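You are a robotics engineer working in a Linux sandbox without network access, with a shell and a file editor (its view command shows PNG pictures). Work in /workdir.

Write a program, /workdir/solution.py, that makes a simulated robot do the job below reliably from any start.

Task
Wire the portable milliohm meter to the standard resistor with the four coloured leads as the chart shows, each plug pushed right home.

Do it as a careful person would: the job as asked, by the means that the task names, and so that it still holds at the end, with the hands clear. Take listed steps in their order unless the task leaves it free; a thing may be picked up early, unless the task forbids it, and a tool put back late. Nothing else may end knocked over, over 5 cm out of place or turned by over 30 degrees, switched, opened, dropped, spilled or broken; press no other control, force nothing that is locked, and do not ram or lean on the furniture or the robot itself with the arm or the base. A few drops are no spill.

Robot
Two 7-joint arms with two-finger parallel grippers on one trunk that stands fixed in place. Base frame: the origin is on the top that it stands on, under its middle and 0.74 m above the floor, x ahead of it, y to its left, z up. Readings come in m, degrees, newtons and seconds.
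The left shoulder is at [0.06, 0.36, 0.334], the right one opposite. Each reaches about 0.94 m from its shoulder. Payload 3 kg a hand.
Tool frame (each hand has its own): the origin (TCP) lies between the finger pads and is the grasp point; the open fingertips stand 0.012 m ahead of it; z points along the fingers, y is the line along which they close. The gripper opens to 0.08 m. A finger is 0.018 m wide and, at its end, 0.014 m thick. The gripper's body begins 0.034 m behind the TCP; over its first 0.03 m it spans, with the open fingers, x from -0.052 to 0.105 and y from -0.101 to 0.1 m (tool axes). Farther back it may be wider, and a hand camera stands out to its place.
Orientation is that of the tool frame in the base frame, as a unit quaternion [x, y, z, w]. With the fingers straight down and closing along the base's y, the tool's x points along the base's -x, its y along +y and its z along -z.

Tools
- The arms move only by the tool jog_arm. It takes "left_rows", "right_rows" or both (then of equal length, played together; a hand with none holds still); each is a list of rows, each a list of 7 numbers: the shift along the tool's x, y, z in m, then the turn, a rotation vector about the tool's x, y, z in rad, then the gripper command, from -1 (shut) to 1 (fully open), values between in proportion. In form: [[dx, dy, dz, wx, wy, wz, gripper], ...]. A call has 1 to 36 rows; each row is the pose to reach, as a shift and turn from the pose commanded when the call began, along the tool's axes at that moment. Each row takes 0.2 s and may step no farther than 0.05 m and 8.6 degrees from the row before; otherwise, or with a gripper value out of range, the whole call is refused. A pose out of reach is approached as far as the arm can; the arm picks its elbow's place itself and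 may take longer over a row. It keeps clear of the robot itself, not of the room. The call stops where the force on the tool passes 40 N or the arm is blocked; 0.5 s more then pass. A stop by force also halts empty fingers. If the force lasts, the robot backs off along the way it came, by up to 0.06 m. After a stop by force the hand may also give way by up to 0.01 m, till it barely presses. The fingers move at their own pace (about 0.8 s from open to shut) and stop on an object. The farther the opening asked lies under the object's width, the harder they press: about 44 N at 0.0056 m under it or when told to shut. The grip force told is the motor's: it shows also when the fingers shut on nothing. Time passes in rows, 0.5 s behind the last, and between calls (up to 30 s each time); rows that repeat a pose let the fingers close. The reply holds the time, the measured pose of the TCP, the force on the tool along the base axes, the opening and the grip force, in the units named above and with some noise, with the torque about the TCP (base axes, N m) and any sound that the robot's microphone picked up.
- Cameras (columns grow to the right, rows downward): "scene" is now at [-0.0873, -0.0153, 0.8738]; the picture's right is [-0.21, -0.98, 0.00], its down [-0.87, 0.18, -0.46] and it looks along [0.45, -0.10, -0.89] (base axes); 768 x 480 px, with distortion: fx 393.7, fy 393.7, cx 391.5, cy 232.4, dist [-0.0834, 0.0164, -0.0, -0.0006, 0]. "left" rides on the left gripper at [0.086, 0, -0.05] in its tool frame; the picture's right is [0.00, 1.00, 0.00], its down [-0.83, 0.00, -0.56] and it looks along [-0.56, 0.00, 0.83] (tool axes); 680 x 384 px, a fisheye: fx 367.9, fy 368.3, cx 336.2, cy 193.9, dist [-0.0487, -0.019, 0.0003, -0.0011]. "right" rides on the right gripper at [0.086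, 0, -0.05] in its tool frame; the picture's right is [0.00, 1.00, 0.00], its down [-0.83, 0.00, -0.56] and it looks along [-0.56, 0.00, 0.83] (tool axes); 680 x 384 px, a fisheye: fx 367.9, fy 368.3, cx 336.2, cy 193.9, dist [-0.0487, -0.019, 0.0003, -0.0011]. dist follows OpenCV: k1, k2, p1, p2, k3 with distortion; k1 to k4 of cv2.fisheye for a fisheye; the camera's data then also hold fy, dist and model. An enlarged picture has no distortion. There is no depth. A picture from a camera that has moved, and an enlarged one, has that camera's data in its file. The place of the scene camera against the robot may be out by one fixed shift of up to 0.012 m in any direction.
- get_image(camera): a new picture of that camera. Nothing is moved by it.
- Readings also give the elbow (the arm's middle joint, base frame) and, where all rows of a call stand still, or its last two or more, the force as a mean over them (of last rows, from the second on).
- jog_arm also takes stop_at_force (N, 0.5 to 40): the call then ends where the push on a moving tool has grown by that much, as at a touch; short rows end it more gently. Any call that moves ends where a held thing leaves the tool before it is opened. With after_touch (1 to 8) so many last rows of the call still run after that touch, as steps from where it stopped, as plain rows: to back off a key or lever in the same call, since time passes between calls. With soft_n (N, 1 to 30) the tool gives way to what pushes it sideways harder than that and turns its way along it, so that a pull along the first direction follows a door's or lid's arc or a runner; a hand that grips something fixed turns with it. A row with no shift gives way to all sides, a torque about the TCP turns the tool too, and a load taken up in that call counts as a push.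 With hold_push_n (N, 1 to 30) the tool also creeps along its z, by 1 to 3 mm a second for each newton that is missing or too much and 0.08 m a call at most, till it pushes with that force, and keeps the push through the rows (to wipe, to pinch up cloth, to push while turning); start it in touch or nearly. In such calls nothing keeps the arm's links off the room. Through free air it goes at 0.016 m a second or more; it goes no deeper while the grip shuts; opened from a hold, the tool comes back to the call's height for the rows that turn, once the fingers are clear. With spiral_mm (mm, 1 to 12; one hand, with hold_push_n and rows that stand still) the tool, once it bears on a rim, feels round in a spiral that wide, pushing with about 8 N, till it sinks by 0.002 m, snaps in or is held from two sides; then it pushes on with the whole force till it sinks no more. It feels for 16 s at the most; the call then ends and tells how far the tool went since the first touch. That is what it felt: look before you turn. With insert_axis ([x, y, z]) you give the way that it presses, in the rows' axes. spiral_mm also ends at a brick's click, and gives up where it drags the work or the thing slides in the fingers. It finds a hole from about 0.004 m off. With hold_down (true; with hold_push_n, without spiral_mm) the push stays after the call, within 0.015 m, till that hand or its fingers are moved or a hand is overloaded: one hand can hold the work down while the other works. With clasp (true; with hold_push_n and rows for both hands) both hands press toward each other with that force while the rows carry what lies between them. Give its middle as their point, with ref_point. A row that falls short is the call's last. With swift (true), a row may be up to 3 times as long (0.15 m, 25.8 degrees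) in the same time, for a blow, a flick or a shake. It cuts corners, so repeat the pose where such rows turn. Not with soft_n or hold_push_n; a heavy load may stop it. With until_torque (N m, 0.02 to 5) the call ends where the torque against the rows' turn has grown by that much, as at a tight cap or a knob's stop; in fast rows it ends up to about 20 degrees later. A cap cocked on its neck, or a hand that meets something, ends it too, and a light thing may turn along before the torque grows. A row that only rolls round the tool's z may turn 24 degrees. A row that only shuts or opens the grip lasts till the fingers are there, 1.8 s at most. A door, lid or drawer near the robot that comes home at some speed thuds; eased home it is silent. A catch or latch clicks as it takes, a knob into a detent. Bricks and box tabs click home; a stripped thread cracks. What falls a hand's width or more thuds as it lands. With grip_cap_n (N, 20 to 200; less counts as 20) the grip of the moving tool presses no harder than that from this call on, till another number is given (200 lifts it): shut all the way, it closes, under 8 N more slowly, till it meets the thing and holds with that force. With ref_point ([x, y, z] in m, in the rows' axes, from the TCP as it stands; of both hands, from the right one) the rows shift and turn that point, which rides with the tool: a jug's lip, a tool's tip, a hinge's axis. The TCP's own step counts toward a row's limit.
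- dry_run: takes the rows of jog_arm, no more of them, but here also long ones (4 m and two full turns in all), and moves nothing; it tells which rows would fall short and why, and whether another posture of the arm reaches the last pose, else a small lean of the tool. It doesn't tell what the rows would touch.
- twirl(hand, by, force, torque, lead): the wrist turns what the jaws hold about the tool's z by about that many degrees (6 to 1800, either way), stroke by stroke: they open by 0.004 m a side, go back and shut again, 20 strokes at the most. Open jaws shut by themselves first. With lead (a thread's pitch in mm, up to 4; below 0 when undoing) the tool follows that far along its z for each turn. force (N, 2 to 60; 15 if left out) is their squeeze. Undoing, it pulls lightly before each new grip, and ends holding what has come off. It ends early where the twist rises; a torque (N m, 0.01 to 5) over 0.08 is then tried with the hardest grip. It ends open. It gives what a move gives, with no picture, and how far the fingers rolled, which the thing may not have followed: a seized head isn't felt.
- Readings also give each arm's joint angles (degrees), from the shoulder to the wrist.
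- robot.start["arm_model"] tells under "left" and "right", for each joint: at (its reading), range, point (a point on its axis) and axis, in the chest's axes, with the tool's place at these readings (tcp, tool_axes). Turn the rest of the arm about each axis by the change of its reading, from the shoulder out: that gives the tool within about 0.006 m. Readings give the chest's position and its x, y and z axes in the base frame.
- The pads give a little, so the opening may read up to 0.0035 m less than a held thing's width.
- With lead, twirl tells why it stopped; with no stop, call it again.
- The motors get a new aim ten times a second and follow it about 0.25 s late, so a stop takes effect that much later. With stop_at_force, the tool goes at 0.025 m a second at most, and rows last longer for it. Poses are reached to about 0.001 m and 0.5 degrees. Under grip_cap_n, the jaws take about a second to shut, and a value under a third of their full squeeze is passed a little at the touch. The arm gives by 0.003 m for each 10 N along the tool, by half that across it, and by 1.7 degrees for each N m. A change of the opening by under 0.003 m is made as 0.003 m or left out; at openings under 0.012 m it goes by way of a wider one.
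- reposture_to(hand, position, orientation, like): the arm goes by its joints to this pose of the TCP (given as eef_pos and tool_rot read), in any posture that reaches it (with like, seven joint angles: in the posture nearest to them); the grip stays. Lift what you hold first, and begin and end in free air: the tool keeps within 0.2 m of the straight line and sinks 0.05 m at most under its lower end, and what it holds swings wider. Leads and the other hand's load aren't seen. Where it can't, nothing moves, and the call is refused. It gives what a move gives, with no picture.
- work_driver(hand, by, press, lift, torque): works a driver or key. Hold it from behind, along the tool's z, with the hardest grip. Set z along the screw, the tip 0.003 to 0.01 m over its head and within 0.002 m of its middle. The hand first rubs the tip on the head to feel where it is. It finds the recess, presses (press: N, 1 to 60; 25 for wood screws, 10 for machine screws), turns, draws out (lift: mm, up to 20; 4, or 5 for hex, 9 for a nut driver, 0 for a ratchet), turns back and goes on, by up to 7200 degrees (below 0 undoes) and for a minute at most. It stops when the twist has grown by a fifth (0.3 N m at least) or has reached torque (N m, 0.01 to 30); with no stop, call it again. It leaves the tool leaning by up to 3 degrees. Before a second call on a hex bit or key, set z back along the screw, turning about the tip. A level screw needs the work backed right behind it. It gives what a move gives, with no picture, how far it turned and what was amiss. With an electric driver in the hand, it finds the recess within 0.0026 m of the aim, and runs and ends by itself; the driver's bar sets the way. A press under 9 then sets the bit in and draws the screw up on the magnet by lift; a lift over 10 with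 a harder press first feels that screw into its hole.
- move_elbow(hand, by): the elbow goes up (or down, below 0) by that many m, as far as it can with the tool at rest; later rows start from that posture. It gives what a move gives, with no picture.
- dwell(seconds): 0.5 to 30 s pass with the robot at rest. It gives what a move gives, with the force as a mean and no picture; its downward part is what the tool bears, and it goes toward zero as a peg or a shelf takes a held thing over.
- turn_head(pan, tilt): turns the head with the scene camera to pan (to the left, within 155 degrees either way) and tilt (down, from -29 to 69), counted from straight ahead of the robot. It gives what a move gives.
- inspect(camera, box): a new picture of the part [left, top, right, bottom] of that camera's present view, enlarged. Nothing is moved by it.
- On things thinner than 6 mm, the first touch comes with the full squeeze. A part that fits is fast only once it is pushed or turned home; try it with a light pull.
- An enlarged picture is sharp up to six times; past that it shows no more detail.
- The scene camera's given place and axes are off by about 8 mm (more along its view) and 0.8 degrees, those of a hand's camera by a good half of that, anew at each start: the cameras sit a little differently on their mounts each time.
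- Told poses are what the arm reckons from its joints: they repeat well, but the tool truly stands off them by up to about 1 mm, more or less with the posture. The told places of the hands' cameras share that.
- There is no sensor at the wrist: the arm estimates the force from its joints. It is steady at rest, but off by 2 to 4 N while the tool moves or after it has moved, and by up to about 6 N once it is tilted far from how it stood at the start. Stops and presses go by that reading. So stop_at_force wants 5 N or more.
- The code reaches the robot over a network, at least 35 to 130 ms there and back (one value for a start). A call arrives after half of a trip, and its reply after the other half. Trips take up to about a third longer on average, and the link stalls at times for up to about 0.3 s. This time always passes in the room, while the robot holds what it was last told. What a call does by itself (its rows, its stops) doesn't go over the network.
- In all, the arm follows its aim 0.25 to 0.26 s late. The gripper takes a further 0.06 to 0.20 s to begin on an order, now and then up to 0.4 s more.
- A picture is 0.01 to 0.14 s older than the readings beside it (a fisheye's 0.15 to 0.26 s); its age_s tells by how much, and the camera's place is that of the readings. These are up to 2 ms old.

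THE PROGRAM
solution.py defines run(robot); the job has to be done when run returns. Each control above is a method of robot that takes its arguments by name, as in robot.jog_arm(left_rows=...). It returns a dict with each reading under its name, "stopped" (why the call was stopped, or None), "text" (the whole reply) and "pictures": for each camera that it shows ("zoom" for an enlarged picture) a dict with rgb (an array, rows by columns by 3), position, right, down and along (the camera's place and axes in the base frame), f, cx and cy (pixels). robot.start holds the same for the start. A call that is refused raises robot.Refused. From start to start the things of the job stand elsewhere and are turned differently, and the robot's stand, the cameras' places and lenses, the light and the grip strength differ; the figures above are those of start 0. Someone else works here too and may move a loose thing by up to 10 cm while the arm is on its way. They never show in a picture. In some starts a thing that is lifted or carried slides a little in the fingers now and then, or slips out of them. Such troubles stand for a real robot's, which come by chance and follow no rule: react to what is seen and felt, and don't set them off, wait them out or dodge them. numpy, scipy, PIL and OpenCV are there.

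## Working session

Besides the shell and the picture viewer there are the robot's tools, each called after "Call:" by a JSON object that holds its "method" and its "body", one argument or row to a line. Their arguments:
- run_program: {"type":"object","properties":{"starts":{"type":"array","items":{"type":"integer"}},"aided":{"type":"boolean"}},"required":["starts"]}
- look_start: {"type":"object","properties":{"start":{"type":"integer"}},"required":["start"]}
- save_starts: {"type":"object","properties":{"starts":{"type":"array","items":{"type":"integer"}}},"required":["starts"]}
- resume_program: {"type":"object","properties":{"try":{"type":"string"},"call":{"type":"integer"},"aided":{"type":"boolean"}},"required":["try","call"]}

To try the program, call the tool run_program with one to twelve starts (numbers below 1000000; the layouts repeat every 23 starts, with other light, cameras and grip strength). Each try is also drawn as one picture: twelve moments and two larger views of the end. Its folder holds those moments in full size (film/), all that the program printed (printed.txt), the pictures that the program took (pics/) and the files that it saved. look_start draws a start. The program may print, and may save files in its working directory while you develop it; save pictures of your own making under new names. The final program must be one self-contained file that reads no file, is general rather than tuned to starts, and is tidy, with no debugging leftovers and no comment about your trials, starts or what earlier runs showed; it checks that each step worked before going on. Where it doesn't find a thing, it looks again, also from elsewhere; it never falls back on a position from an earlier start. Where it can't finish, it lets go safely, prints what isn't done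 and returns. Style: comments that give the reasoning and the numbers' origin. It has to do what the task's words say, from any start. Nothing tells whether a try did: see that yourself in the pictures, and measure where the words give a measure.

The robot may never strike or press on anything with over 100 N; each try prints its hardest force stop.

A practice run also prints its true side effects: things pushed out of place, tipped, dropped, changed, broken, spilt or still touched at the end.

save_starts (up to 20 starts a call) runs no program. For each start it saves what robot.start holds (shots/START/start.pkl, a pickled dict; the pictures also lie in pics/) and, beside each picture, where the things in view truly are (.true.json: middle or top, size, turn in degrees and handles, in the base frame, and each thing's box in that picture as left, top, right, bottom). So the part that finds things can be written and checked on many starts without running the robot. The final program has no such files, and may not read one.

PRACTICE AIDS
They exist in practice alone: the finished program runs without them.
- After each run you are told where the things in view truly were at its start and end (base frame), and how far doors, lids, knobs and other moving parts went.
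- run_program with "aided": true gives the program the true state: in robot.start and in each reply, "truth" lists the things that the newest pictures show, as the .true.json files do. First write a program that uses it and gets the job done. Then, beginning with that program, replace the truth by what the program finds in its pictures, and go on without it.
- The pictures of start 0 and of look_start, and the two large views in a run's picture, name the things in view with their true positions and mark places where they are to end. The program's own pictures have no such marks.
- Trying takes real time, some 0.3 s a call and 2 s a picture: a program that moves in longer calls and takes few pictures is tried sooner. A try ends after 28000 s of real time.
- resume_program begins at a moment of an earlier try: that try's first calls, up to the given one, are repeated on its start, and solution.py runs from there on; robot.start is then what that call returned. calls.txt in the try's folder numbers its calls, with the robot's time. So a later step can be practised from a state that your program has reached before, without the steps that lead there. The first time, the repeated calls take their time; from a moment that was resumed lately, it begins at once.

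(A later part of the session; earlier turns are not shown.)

Call:
{"method": "run_program", "body": {
  "starts": [0,3,4,5,7,9,10,13,17,19,21,2],
  "aided": true
}}

```text
start 0: the program ran to its end; ended at 681 s after 450 calls; force stops 1, the hardest at 43 N; side effects: none; picture: runs/013_start0/film.png
truly, at the start (base frame, m): yellow test lead middle [0.48, 0.479, 0.003]; yellow banana plug middle [0.392, 0.461, 0.006], turned -111.0 degrees; yellow banana plug middle [0.378, 0.423, 0.006], turned -111.0 degrees; red test lead middle [0.447, 0.361, 0.003]; red banana plug middle [0.299, 0.368, 0.006], turned -96.0 degrees; red banana plug middle [0.295, 0.328, 0.006], turned -96.0 degrees; black test lead middle [0.298, -0.448, 0.003]; black banana plug middle [0.143, -0.44, 0.006], turned -86.0 degrees; black banana plug middle [0.146, -0.48, 0.006], turned -86.0 degrees; green test lead middle [0.267, -0.596, 0.003]; green banana plug middle [0.131, -0.523, 0.006], turned -111.0 degrees; green banana plug middle [0.116, -0.56, 0.006], turned -111.0 degrees; wiring chart middle [0.639, 0.0, 0.133], turned -90.0 degrees; portable milliohm meter middle [0.317, 0.05, 0.04], turned -90.0 degrees; notebook middle [0.635, 0.405, 0.007], turned 2.0 degrees; four-wire kit board middle [0.372, -0.04, 0.006], turned -90.0 degrees
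truly, at the end (base frame, m): yellow test lead middle [0.323, -0.004, 0.087]; yellow banana plug middle [0.282, 0.072, 0.075], turned 90.0 degrees; yellow banana plug middle [0.29, -0.12, 0.075], turned -91.0 degrees; red test lead middle [0.28, 0.008, 0.107]; red banana plug middle [0.282, 0.117, 0.075], turned 90.0 degrees; red banana plug middle [0.348, -0.12, 0.075], turned -90.0 degrees; black test lead middle [0.253, -0.114, 0.099]; black banana plug middle [0.282, -0.017, 0.078], turned -88.0 degrees; black banana plug middle [0.347, -0.2, 0.075], turned 87.0 degrees; green test lead middle [0.217, -0.089, 0.093]; green banana plug middle [0.282, 0.027, 0.075], turned -87.0 degrees; green banana plug middle [0.289, -0.2, 0.075], turned 85.0 degrees

start 3: the program ran to its end; ended at 604 s after 407 calls; force stops 0; side effects: none; picture: runs/013_start3/film.png
truly, at the start (base frame, m): yellow test lead middle [0.453, 0.578, -0.002]; yellow banana plug middle [0.312, 0.514, 0.006], turned -58.0 degrees; yellow banana plug middle [0.334, 0.48, 0.006], turned -58.0 degrees; red test lead middle [0.43, 0.37, 0.003]; red banana plug middle [0.276, 0.389, 0.006], turned -90.0 degrees; red banana plug middle [0.276, 0.349, 0.006], turned -90.0 degrees; black test lead middle [0.333, -0.477, 0.003]; black banana plug middle [0.185, -0.43, 0.006], turned -100.0 degrees; black banana plug middle [0.178, -0.469, 0.006], turned -100.0 degrees; green test lead middle [0.457, -0.553, 0.003]; green banana plug middle [0.303, -0.544, 0.006], turned -86.0 degrees; green banana plug middle [0.306, -0.584, 0.006], turned -86.0 degrees; wiring chart middle [0.639, 0.0, 0.133], turned -90.0 degrees; notebook middle [0.635, 0.405, 0.007], turned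 2.0 degrees; standard resistor middle [0.317, -0.16, 0.04], turned -90.0 degrees; portable milliohm meter middle [0.317, 0.05, 0.04], turned -90.0 degrees
truly, at the end (base frame, m): yellow test lead middle [0.222, -0.023, 0.078]; yellow banana plug middle [0.283, 0.072, 0.075], turned 94.0 degrees; yellow banana plug middle [0.29, -0.12, 0.075], turned 88.0 degrees; red test lead middle [0.247, -0.022, 0.117]; red banana plug middle [0.283, 0.117, 0.075], turned 90.0 degrees; red banana plug middle [0.348, -0.121, 0.075], turned -91.0 degrees; black test lead middle [0.251, -0.113, 0.083]; black banana plug middle [0.348, -0.2, 0.075], turned 88.0 degrees; black banana plug middle [0.283, -0.018, 0.075], turned 91.0 degrees; green test lead middle [0.215, -0.087, 0.098]; green banana plug middle [0.283, 0.027, 0.075], turned 1.0 degrees; green banana plug middle [0.29, -0.2, 0.075], turned 86.0 degrees

start 4: the program ran to its end; ended at 571 s after 444 calls; force stops 0; side effects: none; picture: runs/013_start4/film.png
truly, at the start (base frame, m): yellow test lead middle [0.292, 0.245, 0.003]; yellow banana plug middle [0.141, 0.274, 0.006], turned -93.0 degrees; yellow banana plug middle [0.139, 0.234, 0.006], turned -93.0 degrees; red test lead middle [0.395, 0.311, 0.003]; red banana plug middle [0.24, 0.303, 0.006], turned -79.0 degrees; red banana plug middle [0.247, 0.264, 0.006], turned -79.0 degrees; black test lead middle [0.355, -0.609, 0.003]; black banana plug middle [0.228, -0.52, 0.006], turned -114.0 degrees; black banana plug middle [0.211, -0.555, 0.006], turned -116.0 degrees; green test lead middle [0.439, -0.593, 0.004]; green banana plug middle [0.283, -0.621, 0.006], turned -71.0 degrees; green banana plug middle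 [0.303, -0.657, 0.006], turned -80.0 degrees; wiring chart middle [0.639, -0.1, 0.133], turned -90.0 degrees; standard resistor middle [0.317, -0.26, 0.04], turned -90.0 degrees; portable milliohm meter middle [0.317, -0.05, 0.04], turned -90.0 degrees; four-wire kit board middle [0.372, -0.14, 0.006], turned -90.0 degrees
truly, at the end (base frame, m): yellow test lead middle [0.231, -0.126, 0.076]; yellow banana plug middle [0.289, -0.22, 0.075], turned -1.0 degrees; yellow banana plug middle [0.282, -0.027, 0.075], turned 98.0 degrees; red test lead middle [0.246, -0.119, 0.109]; red banana plug middle [0.282, 0.018, 0.075], turned 92.0 degrees; red banana plug middle [0.347, -0.22, 0.075], turned -179.0 degrees; black test lead middle [0.254, -0.216, 0.081]; black banana plug middle [0.282, -0.117, 0.075], turned -89.0 degrees; black banana plug middle [0.348, -0.3, 0.075], turned 91.0 degrees; green test lead middle [0.216, -0.185, 0.096]; green banana plug middle [0.282, -0.072, 0.075], turned -87.0 degrees; green banana plug middle [0.289, -0.3, 0.075], turned 87.0 degrees

start 5: the program ran to its end; ended at 834 s after 574 calls; force stops 0; side effects: none; picture: runs/013_start5/film.png
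truly, at the start (base frame, m): yellow test lead middle [0.235, 0.277, 0.003]; yellow banana plug middle [0.093, 0.215, 0.006], turned -59.0 degrees; yellow banana plug middle [0.114, 0.18, 0.006], turned -59.0 degrees; red test lead middle [0.41, 0.195, 0.003]; red banana plug middle [0.28, 0.254, 0.006], turned -84.0 degrees; red banana plug middle [0.284, 0.214, 0.006], turned -84.0 degrees; black test lead middle [0.331, -0.59, 0.003]; black banana plug middle [0.178, -0.561, 0.006], turned -93.0 degrees; black banana plug middle [0.176, -0.601, 0.006], turned -93.0 degrees; green test lead middle [0.41, -0.679, 0.003]; green banana plug middle [0.262, -0.634, 0.006], turned -99.0 degrees; green banana plug middle [0.255, -0.673, 0.006], turned -99.0 degrees; wiring chart middle [0.591, -0.157, 0.133], turned -89.0 degrees; standard resistor middle [0.267, -0.31, 0.04], turned -90.0 degrees; four-wire kit board middle [0.322, -0.19, 0.006], turned -90.0 degrees; portable milliohm meter middle [0.267, -0.1, 0.04], turned -90.0 degrees
truly, at the end (base frame, m): yellow test lead middle [0.161, -0.187, 0.077]; yellow banana plug middle [0.239, -0.27, 0.075], turned 88.0 degrees; yellow banana plug middle [0.232, -0.078, 0.075], turned 90.0 degrees; red test lead middle [0.229, -0.167, 0.121]; red banana plug middle [0.297, -0.271, 0.075], turned 89.0 degrees; red banana plug middle [0.232, -0.033, 0.075], turned 90.0 degrees; black test lead middle [0.331, -0.59, 0.003]; black banana plug middle [0.178, -0.561, 0.006], turned -93.0 degrees; black banana plug middle [0.176, -0.601, 0.006], turned -94.0 degrees; green test lead middle [0.165, -0.236, 0.096]; green banana plug middle [0.232, -0.123, 0.075], turned -89.0 degrees; green banana plug middle [0.239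, -0.35, 0.075], turned 88.0 degrees
truly, parts that move: tumble drum turns from 0 (shut) to 360 (open) degrees: 0 at the start, 0 to 0 on the way, 0 at the end

start 7: the program ran to its end; ended at 567 s after 414 calls; force stops 0; side effects: none; picture: runs/013_start7/film.png
truly, at the start (base frame, m): yellow test lead middle [0.407, 0.351, 0.003]; yellow banana plug middle [0.26, 0.3, 0.006], turned -63.0 degrees; yellow banana plug middle [0.278, 0.264, 0.006], turned -63.0 degrees; red test lead middle [0.236, 0.225, 0.003]; red banana plug middle [0.081, 0.229, 0.006], turned -84.0 degrees; red banana plug middle [0.085, 0.189, 0.006], turned -84.0 degrees; black test lead middle [0.246, -0.664, 0.003]; black banana plug middle [0.14, -0.554, 0.006], turned -124.0 degrees; black banana plug middle [0.107, -0.59, 0.006], turned -117.0 degrees; green test lead middle [0.293, -0.642, 0.004]; green banana plug middle [0.143, -0.636, 0.006], turned -78.0 degrees; green banana plug middle [0.139, -0.681, 0.006], turned -87.0 degrees; wiring chart middle [0.589, -0.15, 0.133], turned -90.0 degrees; notebook middle [0.585, 0.255, 0.007], turned 2.0 degrees; portable milliohm meter middle [0.267, -0.1, 0.04], turned -90.0 degrees; four-wire kit board middle [0.322, -0.19, 0.006], turned -90.0 degrees
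truly, at the end (base frame, m): yellow test lead middle [0.17, -0.177, 0.077]; yellow banana plug middle [0.232, -0.078, 0.075], turned 94.0 degrees; yellow banana plug middle [0.239, -0.27, 0.075], turned 178.0 degrees; red test lead middle [0.208, -0.169, 0.115]; red banana plug middle [0.298, -0.271, 0.075], turned -90.0 degrees; red banana plug middle [0.232, -0.033, 0.075], turned 91.0 degrees; black test lead middle [0.202, -0.271, 0.085]; black banana plug middle [0.297, -0.35, 0.075], turned 89.0 degrees; black banana plug middle [0.232, -0.168, 0.075], turned -179.0 degrees; green test lead middle [0.166, -0.234, 0.095]; green banana plug middle [0.232, -0.123, 0.075], turned -89.0 degrees; green banana plug middle [0.239, -0.35, 0.075], turned 87.0 degrees
truly, parts that move: tumble drum turns from 0 (shut) to 360 (open) degrees: 0 at the start, 0 to 0 on the way, 0 at the end

start 9: the program ran to its end; ended at 595 s after 406 calls; force stops 0; side effects: none; picture: runs/013_start9/film.png
truly, at the start (base frame, m): yellow test lead middle [0.332, 0.351, 0.004]; yellow banana plug middle [0.2, 0.428, 0.006], turned -110.0 degrees; yellow banana plug middle [0.18, 0.393, 0.006], turned -113.0 degrees; red test lead middle [0.371, 0.338, 0.004]; red banana plug middle [0.216, 0.341, 0.006], turned -87.0 degrees; red banana plug middle [0.221, 0.299, 0.006], turned -85.0 degrees; black test lead middle [0.467, -0.553, 0.003]; black banana plug middle [0.328, -0.484, 0.006], turned -109.0 degrees; black banana plug middle [0.315, -0.522, 0.006], turned -109.0 degrees; green test lead middle [0.361, -0.445, 0.005]; green banana plug middle [0.216, -0.494, 0.006], turned -62.0 degrees; green banana plug middle [0.235, -0.529,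 0.006], turned -62.0 degrees; wiring chart middle [0.639, -0.05, 0.133], turned -90.0 degrees; standard resistor middle [0.317, -0.21, 0.04], turned -90.0 degrees; notebook middle [0.635, 0.355, 0.007], turned 2.0 degrees; portable milliohm meter middle [0.317, 0.0, 0.04], turned -90.0 degrees
truly, at the end (base frame, m): yellow test lead middle [0.225, -0.072, 0.076]; yellow banana plug middle [0.282, 0.022, 0.075], turned 95.0 degrees; yellow banana plug middle [0.289, -0.17, 0.075], turned 87.0 degrees; red test lead middle [0.315, -0.036, 0.098]; red banana plug middle [0.282, 0.067, 0.075], turned 90.0 degrees; red banana plug middle [0.347, -0.171, 0.075], turned 180.0 degrees; black test lead middle [0.258, -0.178, 0.09]; black banana plug middle [0.282, -0.068, 0.075], turned -89.0 degrees; black banana plug middle [0.348, -0.25, 0.075], turned 90.0 degrees; green test lead middle [0.222, -0.153, 0.086]; green banana plug middle [0.282, -0.023, 0.075], turned -88.0 degrees; green banana plug middle [0.289, -0.25, 0.075], turned 90.0 degrees

start 10: the program ran to its end; ended at 780 s after 567 calls; force stops 0; side effects: none; picture: runs/013_start10/film.png
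truly, at the start (base frame, m): yellow test lead middle [0.4, 0.477, 0.003]; yellow banana plug middle [0.249, 0.51, 0.006], turned -82.0 degrees; yellow banana plug middle [0.254, 0.47, 0.006], turned -82.0 degrees; red test lead middle [0.42, 0.357, 0.003]; red banana plug middle [0.28, 0.358, 0.006], turned -60.0 degrees; red banana plug middle [0.3, 0.323, 0.006], turned -60.0 degrees; black test lead middle [0.339, -0.354, 0.003]; black banana plug middle [0.202, -0.427, 0.006], turned -54.0 degrees; black banana plug middle [0.226, -0.46, 0.006], turned -54.0 degrees; green test lead middle [0.264, -0.486, 0.003]; green banana plug middle [0.108, -0.485, 0.006], turned -62.0 degrees; green banana plug middle [0.127, -0.52, 0.006], turned -62.0 degrees; wiring chart middle [0.589, 0.0, 0.133], turned -90.0 degrees; notebook middle [0.585, 0.405, 0.007], turned 2.0 degrees; steel tube section middle [0.66, -0.9, 0.078], turned -90.0 degrees; portable milliohm meter middle [0.267, 0.05, 0.04], turned -90.0 degrees
truly, at the end (base frame, m): yellow test lead middle [0.168, -0.026, 0.086]; yellow banana plug middle [0.232, 0.072, 0.075], turned 95.0 degrees; yellow banana plug middle [0.239, -0.12, 0.075], turned 90.0 degrees; red test lead middle [0.235, 0.009, 0.145]; red banana plug middle [0.233, 0.117, 0.075], turned 92.0 degrees; red banana plug middle [0.297, -0.12, 0.075], turned 90.0 degrees; black test lead middle [0.19, -0.123, 0.101]; black banana plug middle [0.232, -0.018, 0.075], turned 2.0 degrees; black banana plug middle [0.297, -0.2, 0.075], turned 89.0 degrees; green test lead middle [0.213, -0.036, 0.115]; green banana plug middle [0.239, -0.2, 0.075], turned 92.0 degrees; green banana plug middle [0.233, 0.027, 0.075], turned 90.0 degrees
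truly, parts that move: tumble drum turns from 0 (shut) to 360 (open) degrees: 0 at the start, 0 to 0 on the way, 0 at the end; capacitors new drawer slides from 0 (shut) to 264 (open) mm: 0 at the start, 0 to 0 on the way, 0 at the end

start 13: the program ran to its end; ended at 823 s after 591 calls; force stops 0; side effects: none; picture: runs/013_start13/film.png
truly, at the start (base frame, m): yellow test lead middle [0.324, 0.391, 0.003]; yellow banana plug middle [0.186, 0.436, 0.006], turned -117.0 degrees; yellow banana plug middle [0.168, 0.401, 0.006], turned -117.0 degrees; red test lead middle [0.45, 0.352, 0.003]; red banana plug middle [0.315, 0.364, 0.006], turned -112.0 degrees; red banana plug middle [0.3, 0.326, 0.006], turned -112.0 degrees; black test lead middle [0.492, -0.541, 0.003]; black banana plug middle [0.372, -0.436, 0.006], turned -125.0 degrees; black banana plug middle [0.357, -0.474, 0.006], turned -120.0 degrees; green test lead middle [0.463, -0.564, 0.004]; green banana plug middle [0.315, -0.516, 0.006], turned -102.0 degrees; green banana plug middle [0.309, -0.555, 0.006], turned -102.0 degrees; wiring chart middle [0.642, 0.058, 0.133], turned -89.0 degrees; notebook middle [0.635, 0.405, 0.007], turned 2.0 degrees; standard resistor middle [0.317, -0.16, 0.04], turned -90.0 degrees; portable milliohm meter middle [0.317, 0.05, 0.04], turned -90.0 degrees
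truly, at the end (base frame, m): yellow test lead middle [0.219, -0.027, 0.072]; yellow banana plug middle [0.283, 0.072, 0.075], turned 87.0 degrees; yellow banana plug middle [0.289, -0.121, 0.075], turned -91.0 degrees; red test lead middle [0.377, 0.189, 0.044]; red banana plug middle [0.493, 0.316, 0.009], turned 74.0 degrees; red banana plug middle [0.283, 0.117, 0.075], turned 90.0 degrees; black test lead middle [0.252, -0.114, 0.096]; black banana plug middle [0.283, -0.018, 0.075], turned -89.0 degrees; black banana plug middle [0.347, -0.2, 0.075], turned 89.0 degrees; green test lead middle [0.225, -0.089, 0.08]; green banana plug middle [0.283, 0.027, 0.075], turned 3.0 degrees; green banana plug middle [0.29, -0.2, 0.075], turned 87.0 degrees

start 17: the program ran to its end; ended at 557 s after 414 calls; force stops 0; side effects: none; picture: runs/013_start17/film.png
truly, at the start (base frame, m): yellow test lead middle [0.446, 0.401, 0.003]; yellow banana plug middle [0.326, 0.5, 0.006], turned -122.0 degrees; yellow banana plug middle [0.305, 0.466, 0.006], turned -122.0 degrees; red test lead middle [0.366, 0.349, 0.003]; red banana plug middle [0.227, 0.418, 0.006], turned -109.0 degrees; red banana plug middle [0.214, 0.38, 0.006], turned -109.0 degrees; black test lead middle [0.358, -0.407, 0.003]; black banana plug middle [0.203, -0.414, 0.006], turned -80.0 degrees; black banana plug middle [0.21, -0.453, 0.006], turned -80.0 degrees; green test lead middle [0.503, -0.494, 0.003]; green banana plug middle [0.365, -0.564, 0.006], turned -56.0 degrees; green banana plug middle [0.387, -0.597, 0.006], turned -56.0 degrees; notebook middle [0.635, 0.405, 0.007], turned 2.0 degrees; wiring chart middle [0.639, 0.0, 0.133], turned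 -90.0 degrees; tumble drum middle [0.95, -0.371, 0.231], turned to 0.0 degrees (shut 0.0, open 360.0); standard resistor middle [0.317, -0.16, 0.04], turned -90.0 degrees
truly, at the end (base frame, m): yellow test lead middle [0.222, -0.023, 0.079]; yellow banana plug middle [0.282, 0.072, 0.075], turned 95.0 degrees; yellow banana plug middle [0.289, -0.12, 0.075], turned 89.0 degrees; red test lead middle [0.246, -0.019, 0.111]; red banana plug middle [0.283, 0.117, 0.075], turned 90.0 degrees; red banana plug middle [0.347, -0.12, 0.075], turned -180.0 degrees; black test lead middle [0.252, -0.119, 0.084]; black banana plug middle [0.283, -0.017, 0.075], turned -89.0 degrees; black banana plug middle [0.348, -0.2, 0.075], turned 90.0 degrees; green test lead middle [0.217, -0.087, 0.094]; green banana plug middle [0.282, 0.027, 0.075], turned 1.0 degrees; green banana plug middle [0.289, -0.2, 0.075], turned 87.0 degrees
truly, parts that move: tumble drum turns from 0 (shut) to 360 (open) degrees: 0 at the start, 0 to 0 on the way, 0 at the end

start 19: the program ran to its end; ended at 762 s after 525 calls; force stops 0; side effects: none; picture: runs/013_start19/film.png
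truly, at the start (base frame, m): yellow test lead middle [0.235, 0.134, 0.003]; yellow banana plug middle [0.111, 0.227, 0.006], turned -119.0 degrees; yellow banana plug middle [0.091, 0.192, 0.006], turned -119.0 degrees; red test lead middle [0.42, 0.209, 0.003]; red banana plug middle [0.312, 0.252, 0.006], turned -129.0 degrees; red banana plug middle [0.287, 0.221, 0.006], turned -128.0 degrees; black test lead middle [0.24, -0.647, 0.003]; black banana plug middle [0.107, -0.592, 0.006], turned -123.0 degrees; black banana plug middle [0.085, -0.626, 0.006], turned -123.0 degrees; green test lead middle [0.35, -0.762, 0.003]; green banana plug middle [0.227, -0.669, 0.006], turned -120.0 degrees; green banana plug middle [0.207, -0.704, 0.006], turned -120.0 degrees; standard resistor middle [0.267, -0.31, 0.04], turned -90.0 degrees; wiring chart middle [0.589, -0.15, 0.133], turned -90.0 degrees; four-wire kit board middle [0.322, -0.19, 0.006], turned -90.0 degrees; portable milliohm meter middle [0.267, -0.1, 0.04], turned -90.0 degrees
truly, at the end (base frame, m): yellow test lead middle [0.169, -0.178, 0.074]; yellow banana plug middle [0.232, -0.078, 0.075], turned 89.0 degrees; yellow banana plug middle [0.24, -0.271, 0.075], turned -92.0 degrees; red test lead middle [0.232, -0.149, 0.104]; red banana plug middle [0.232, -0.033, 0.075], turned 89.0 degrees; red banana plug middle [0.298, -0.271, 0.075], turned -91.0 degrees; black test lead middle [0.242, -0.646, 0.003]; black banana plug middle [0.108, -0.592, 0.006], turned -120.0 degrees; black banana plug middle [0.086, -0.626, 0.006], turned -119.0 degrees; green test lead middle [0.164, -0.239, 0.097]; green banana plug middle [0.232, -0.123, 0.075], turned -89.0 degrees; green banana plug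 middle [0.239, -0.351, 0.075], turned 88.0 degrees
truly, parts that move: tumble drum turns from 0 (shut) to 360 (open) degrees: 0 at the start, 0 to 0 on the way, 0 at the end

start 21: the program ran to its end; ended at 1097 s after 823 calls; force stops 2, the hardest at 140 N; side effects: kelvin black lead is still touched; picture: runs/013_start21/film.png
truly, at the start (base frame, m): yellow test lead middle [0.251, 0.188, 0.003]; yellow banana plug middle [0.106, 0.241, 0.006], turned -103.0 degrees; yellow banana plug middle [0.097, 0.202, 0.006], turned -103.0 degrees; red test lead middle [0.328, 0.291, 0.003]; red banana plug middle [0.184, 0.234, 0.007], turned -61.0 degrees; red banana plug middle [0.202, 0.199, 0.006], turned -61.0 degrees; black test lead middle [0.346, -0.614, 0.003]; black banana plug middle [0.204, -0.547, 0.006], turned -104.0 degrees; black banana plug middle [0.195, -0.588, 0.006], turned -106.0 degrees; green test lead middle [0.219, -0.59, 0.003]; green banana plug middle [0.068, -0.629, 0.006], turned -68.0 degrees; green banana plug middle [0.084, -0.666, 0.006], turned -68.0 degrees; wiring chart middle [0.589, -0.15, 0.133], turned -90.0 degrees; portable milliohm meter middle [0.267, -0.1, 0.04], turned -90.0 degrees; four-wire kit board middle [0.322, -0.19, 0.006], turned -90.0 degrees; notebook middle [0.585, 0.255, 0.007], turned 2.0 degrees
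truly, at the end (base frame, m): yellow test lead middle [0.186, -0.193, 0.074]; yellow banana plug middle [0.239, -0.269, 0.075], turned 84.0 degrees; yellow banana plug middle [0.232, -0.076, 0.075], turned 106.0 degrees; red test lead middle [0.214, -0.158, 0.093]; red banana plug middle [0.232, -0.031, 0.075], turned 92.0 degrees; red banana plug middle [0.297, -0.269, 0.075], turned -180.0 degrees; black test lead middle [0.22, -0.421, 0.057]; black banana plug middle [0.382, -0.435, 0.006], turned 111.0 degrees; black banana plug middle [0.297, -0.349, 0.075], turned 92.0 degrees; green test lead middle [0.232, -0.234, 0.098]; green banana plug middle [0.232, -0.121, 0.075], turned 2.0 degrees; green banana plug middle [0.239, -0.349, 0.075], turned 98.0 degrees
truly, parts that move: tumble drum turns from 0 (shut) to 360 (open) degrees: 0 at the start, 0 to 0 on the way, 0 at the end; capacitors new drawer slides from 0 (shut) to 264 (open) mm: 0 at the start, 0 to 0 on the way, 0 at the end

start 2: the program ran to its end; ended at 581 s after 417 calls; force stops 0; side effects: none; picture: runs/013_start2/film.png
truly, at the start (base frame, m): yellow test lead middle [0.309, 0.474, 0.003]; yellow banana plug middle [0.185, 0.383, 0.006], turned -61.0 degrees; red test lead middle [0.403, 0.435, 0.003]; red banana plug middle [0.248, 0.429, 0.006], turned -80.0 degrees; red banana plug middle [0.255, 0.389, 0.006], turned -80.0 degrees; black test lead middle [0.307, -0.356, 0.003]; green test lead middle [0.469, -0.553, 0.003]; green banana plug middle [0.317, -0.522, 0.006], turned -94.0 degrees; green banana plug middle [0.314, -0.562, 0.006], turned -94.0 degrees; wiring chart middle [0.639, 0.0, 0.133], turned -90.0 degrees; portable milliohm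 meter middle [0.317, 0.05, 0.04], turned -90.0 degrees; notebook middle [0.635, 0.405, 0.007], turned 2.0 degrees; four-wire kit board middle [0.372, -0.04, 0.006], turned -90.0 degrees; standard resistor middle [0.317, -0.16, 0.04], turned -90.0 degrees; tumble drum middle [0.95, -0.371, 0.231], turned to 0.0 degrees (shut 0.0, open 360.0)
truly, at the end (base frame, m): yellow test lead middle [0.228, -0.031, 0.083]; yellow banana plug middle [0.283, 0.072, 0.075], turned 94.0 degrees; yellow banana plug middle [0.289, -0.12, 0.075], turned -92.0 degrees; red test lead middle [0.246, -0.02, 0.115]; red banana plug middle [0.283, 0.117, 0.075], turned 91.0 degrees; red banana plug middle [0.348, -0.12, 0.075], turned -90.0 degrees; black test lead middle [0.256, -0.119, 0.082]; black banana plug middle [0.283, -0.018, 0.075], turned -89.0 degrees; black banana plug middle [0.348, -0.2, 0.075], turned 91.0 degrees; green test lead middle [0.214, -0.087, 0.099]; green banana plug middle [0.283, 0.027, 0.075], turned 2.0 degrees; green banana plug middle [0.289, -0.2, 0.075], turned 87.0 degrees
truly, parts that move: tumble drum turns from 0 (shut) to 360 (open) degrees: 0 at the start, 0 to 0 on the way, 0 at the end
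```

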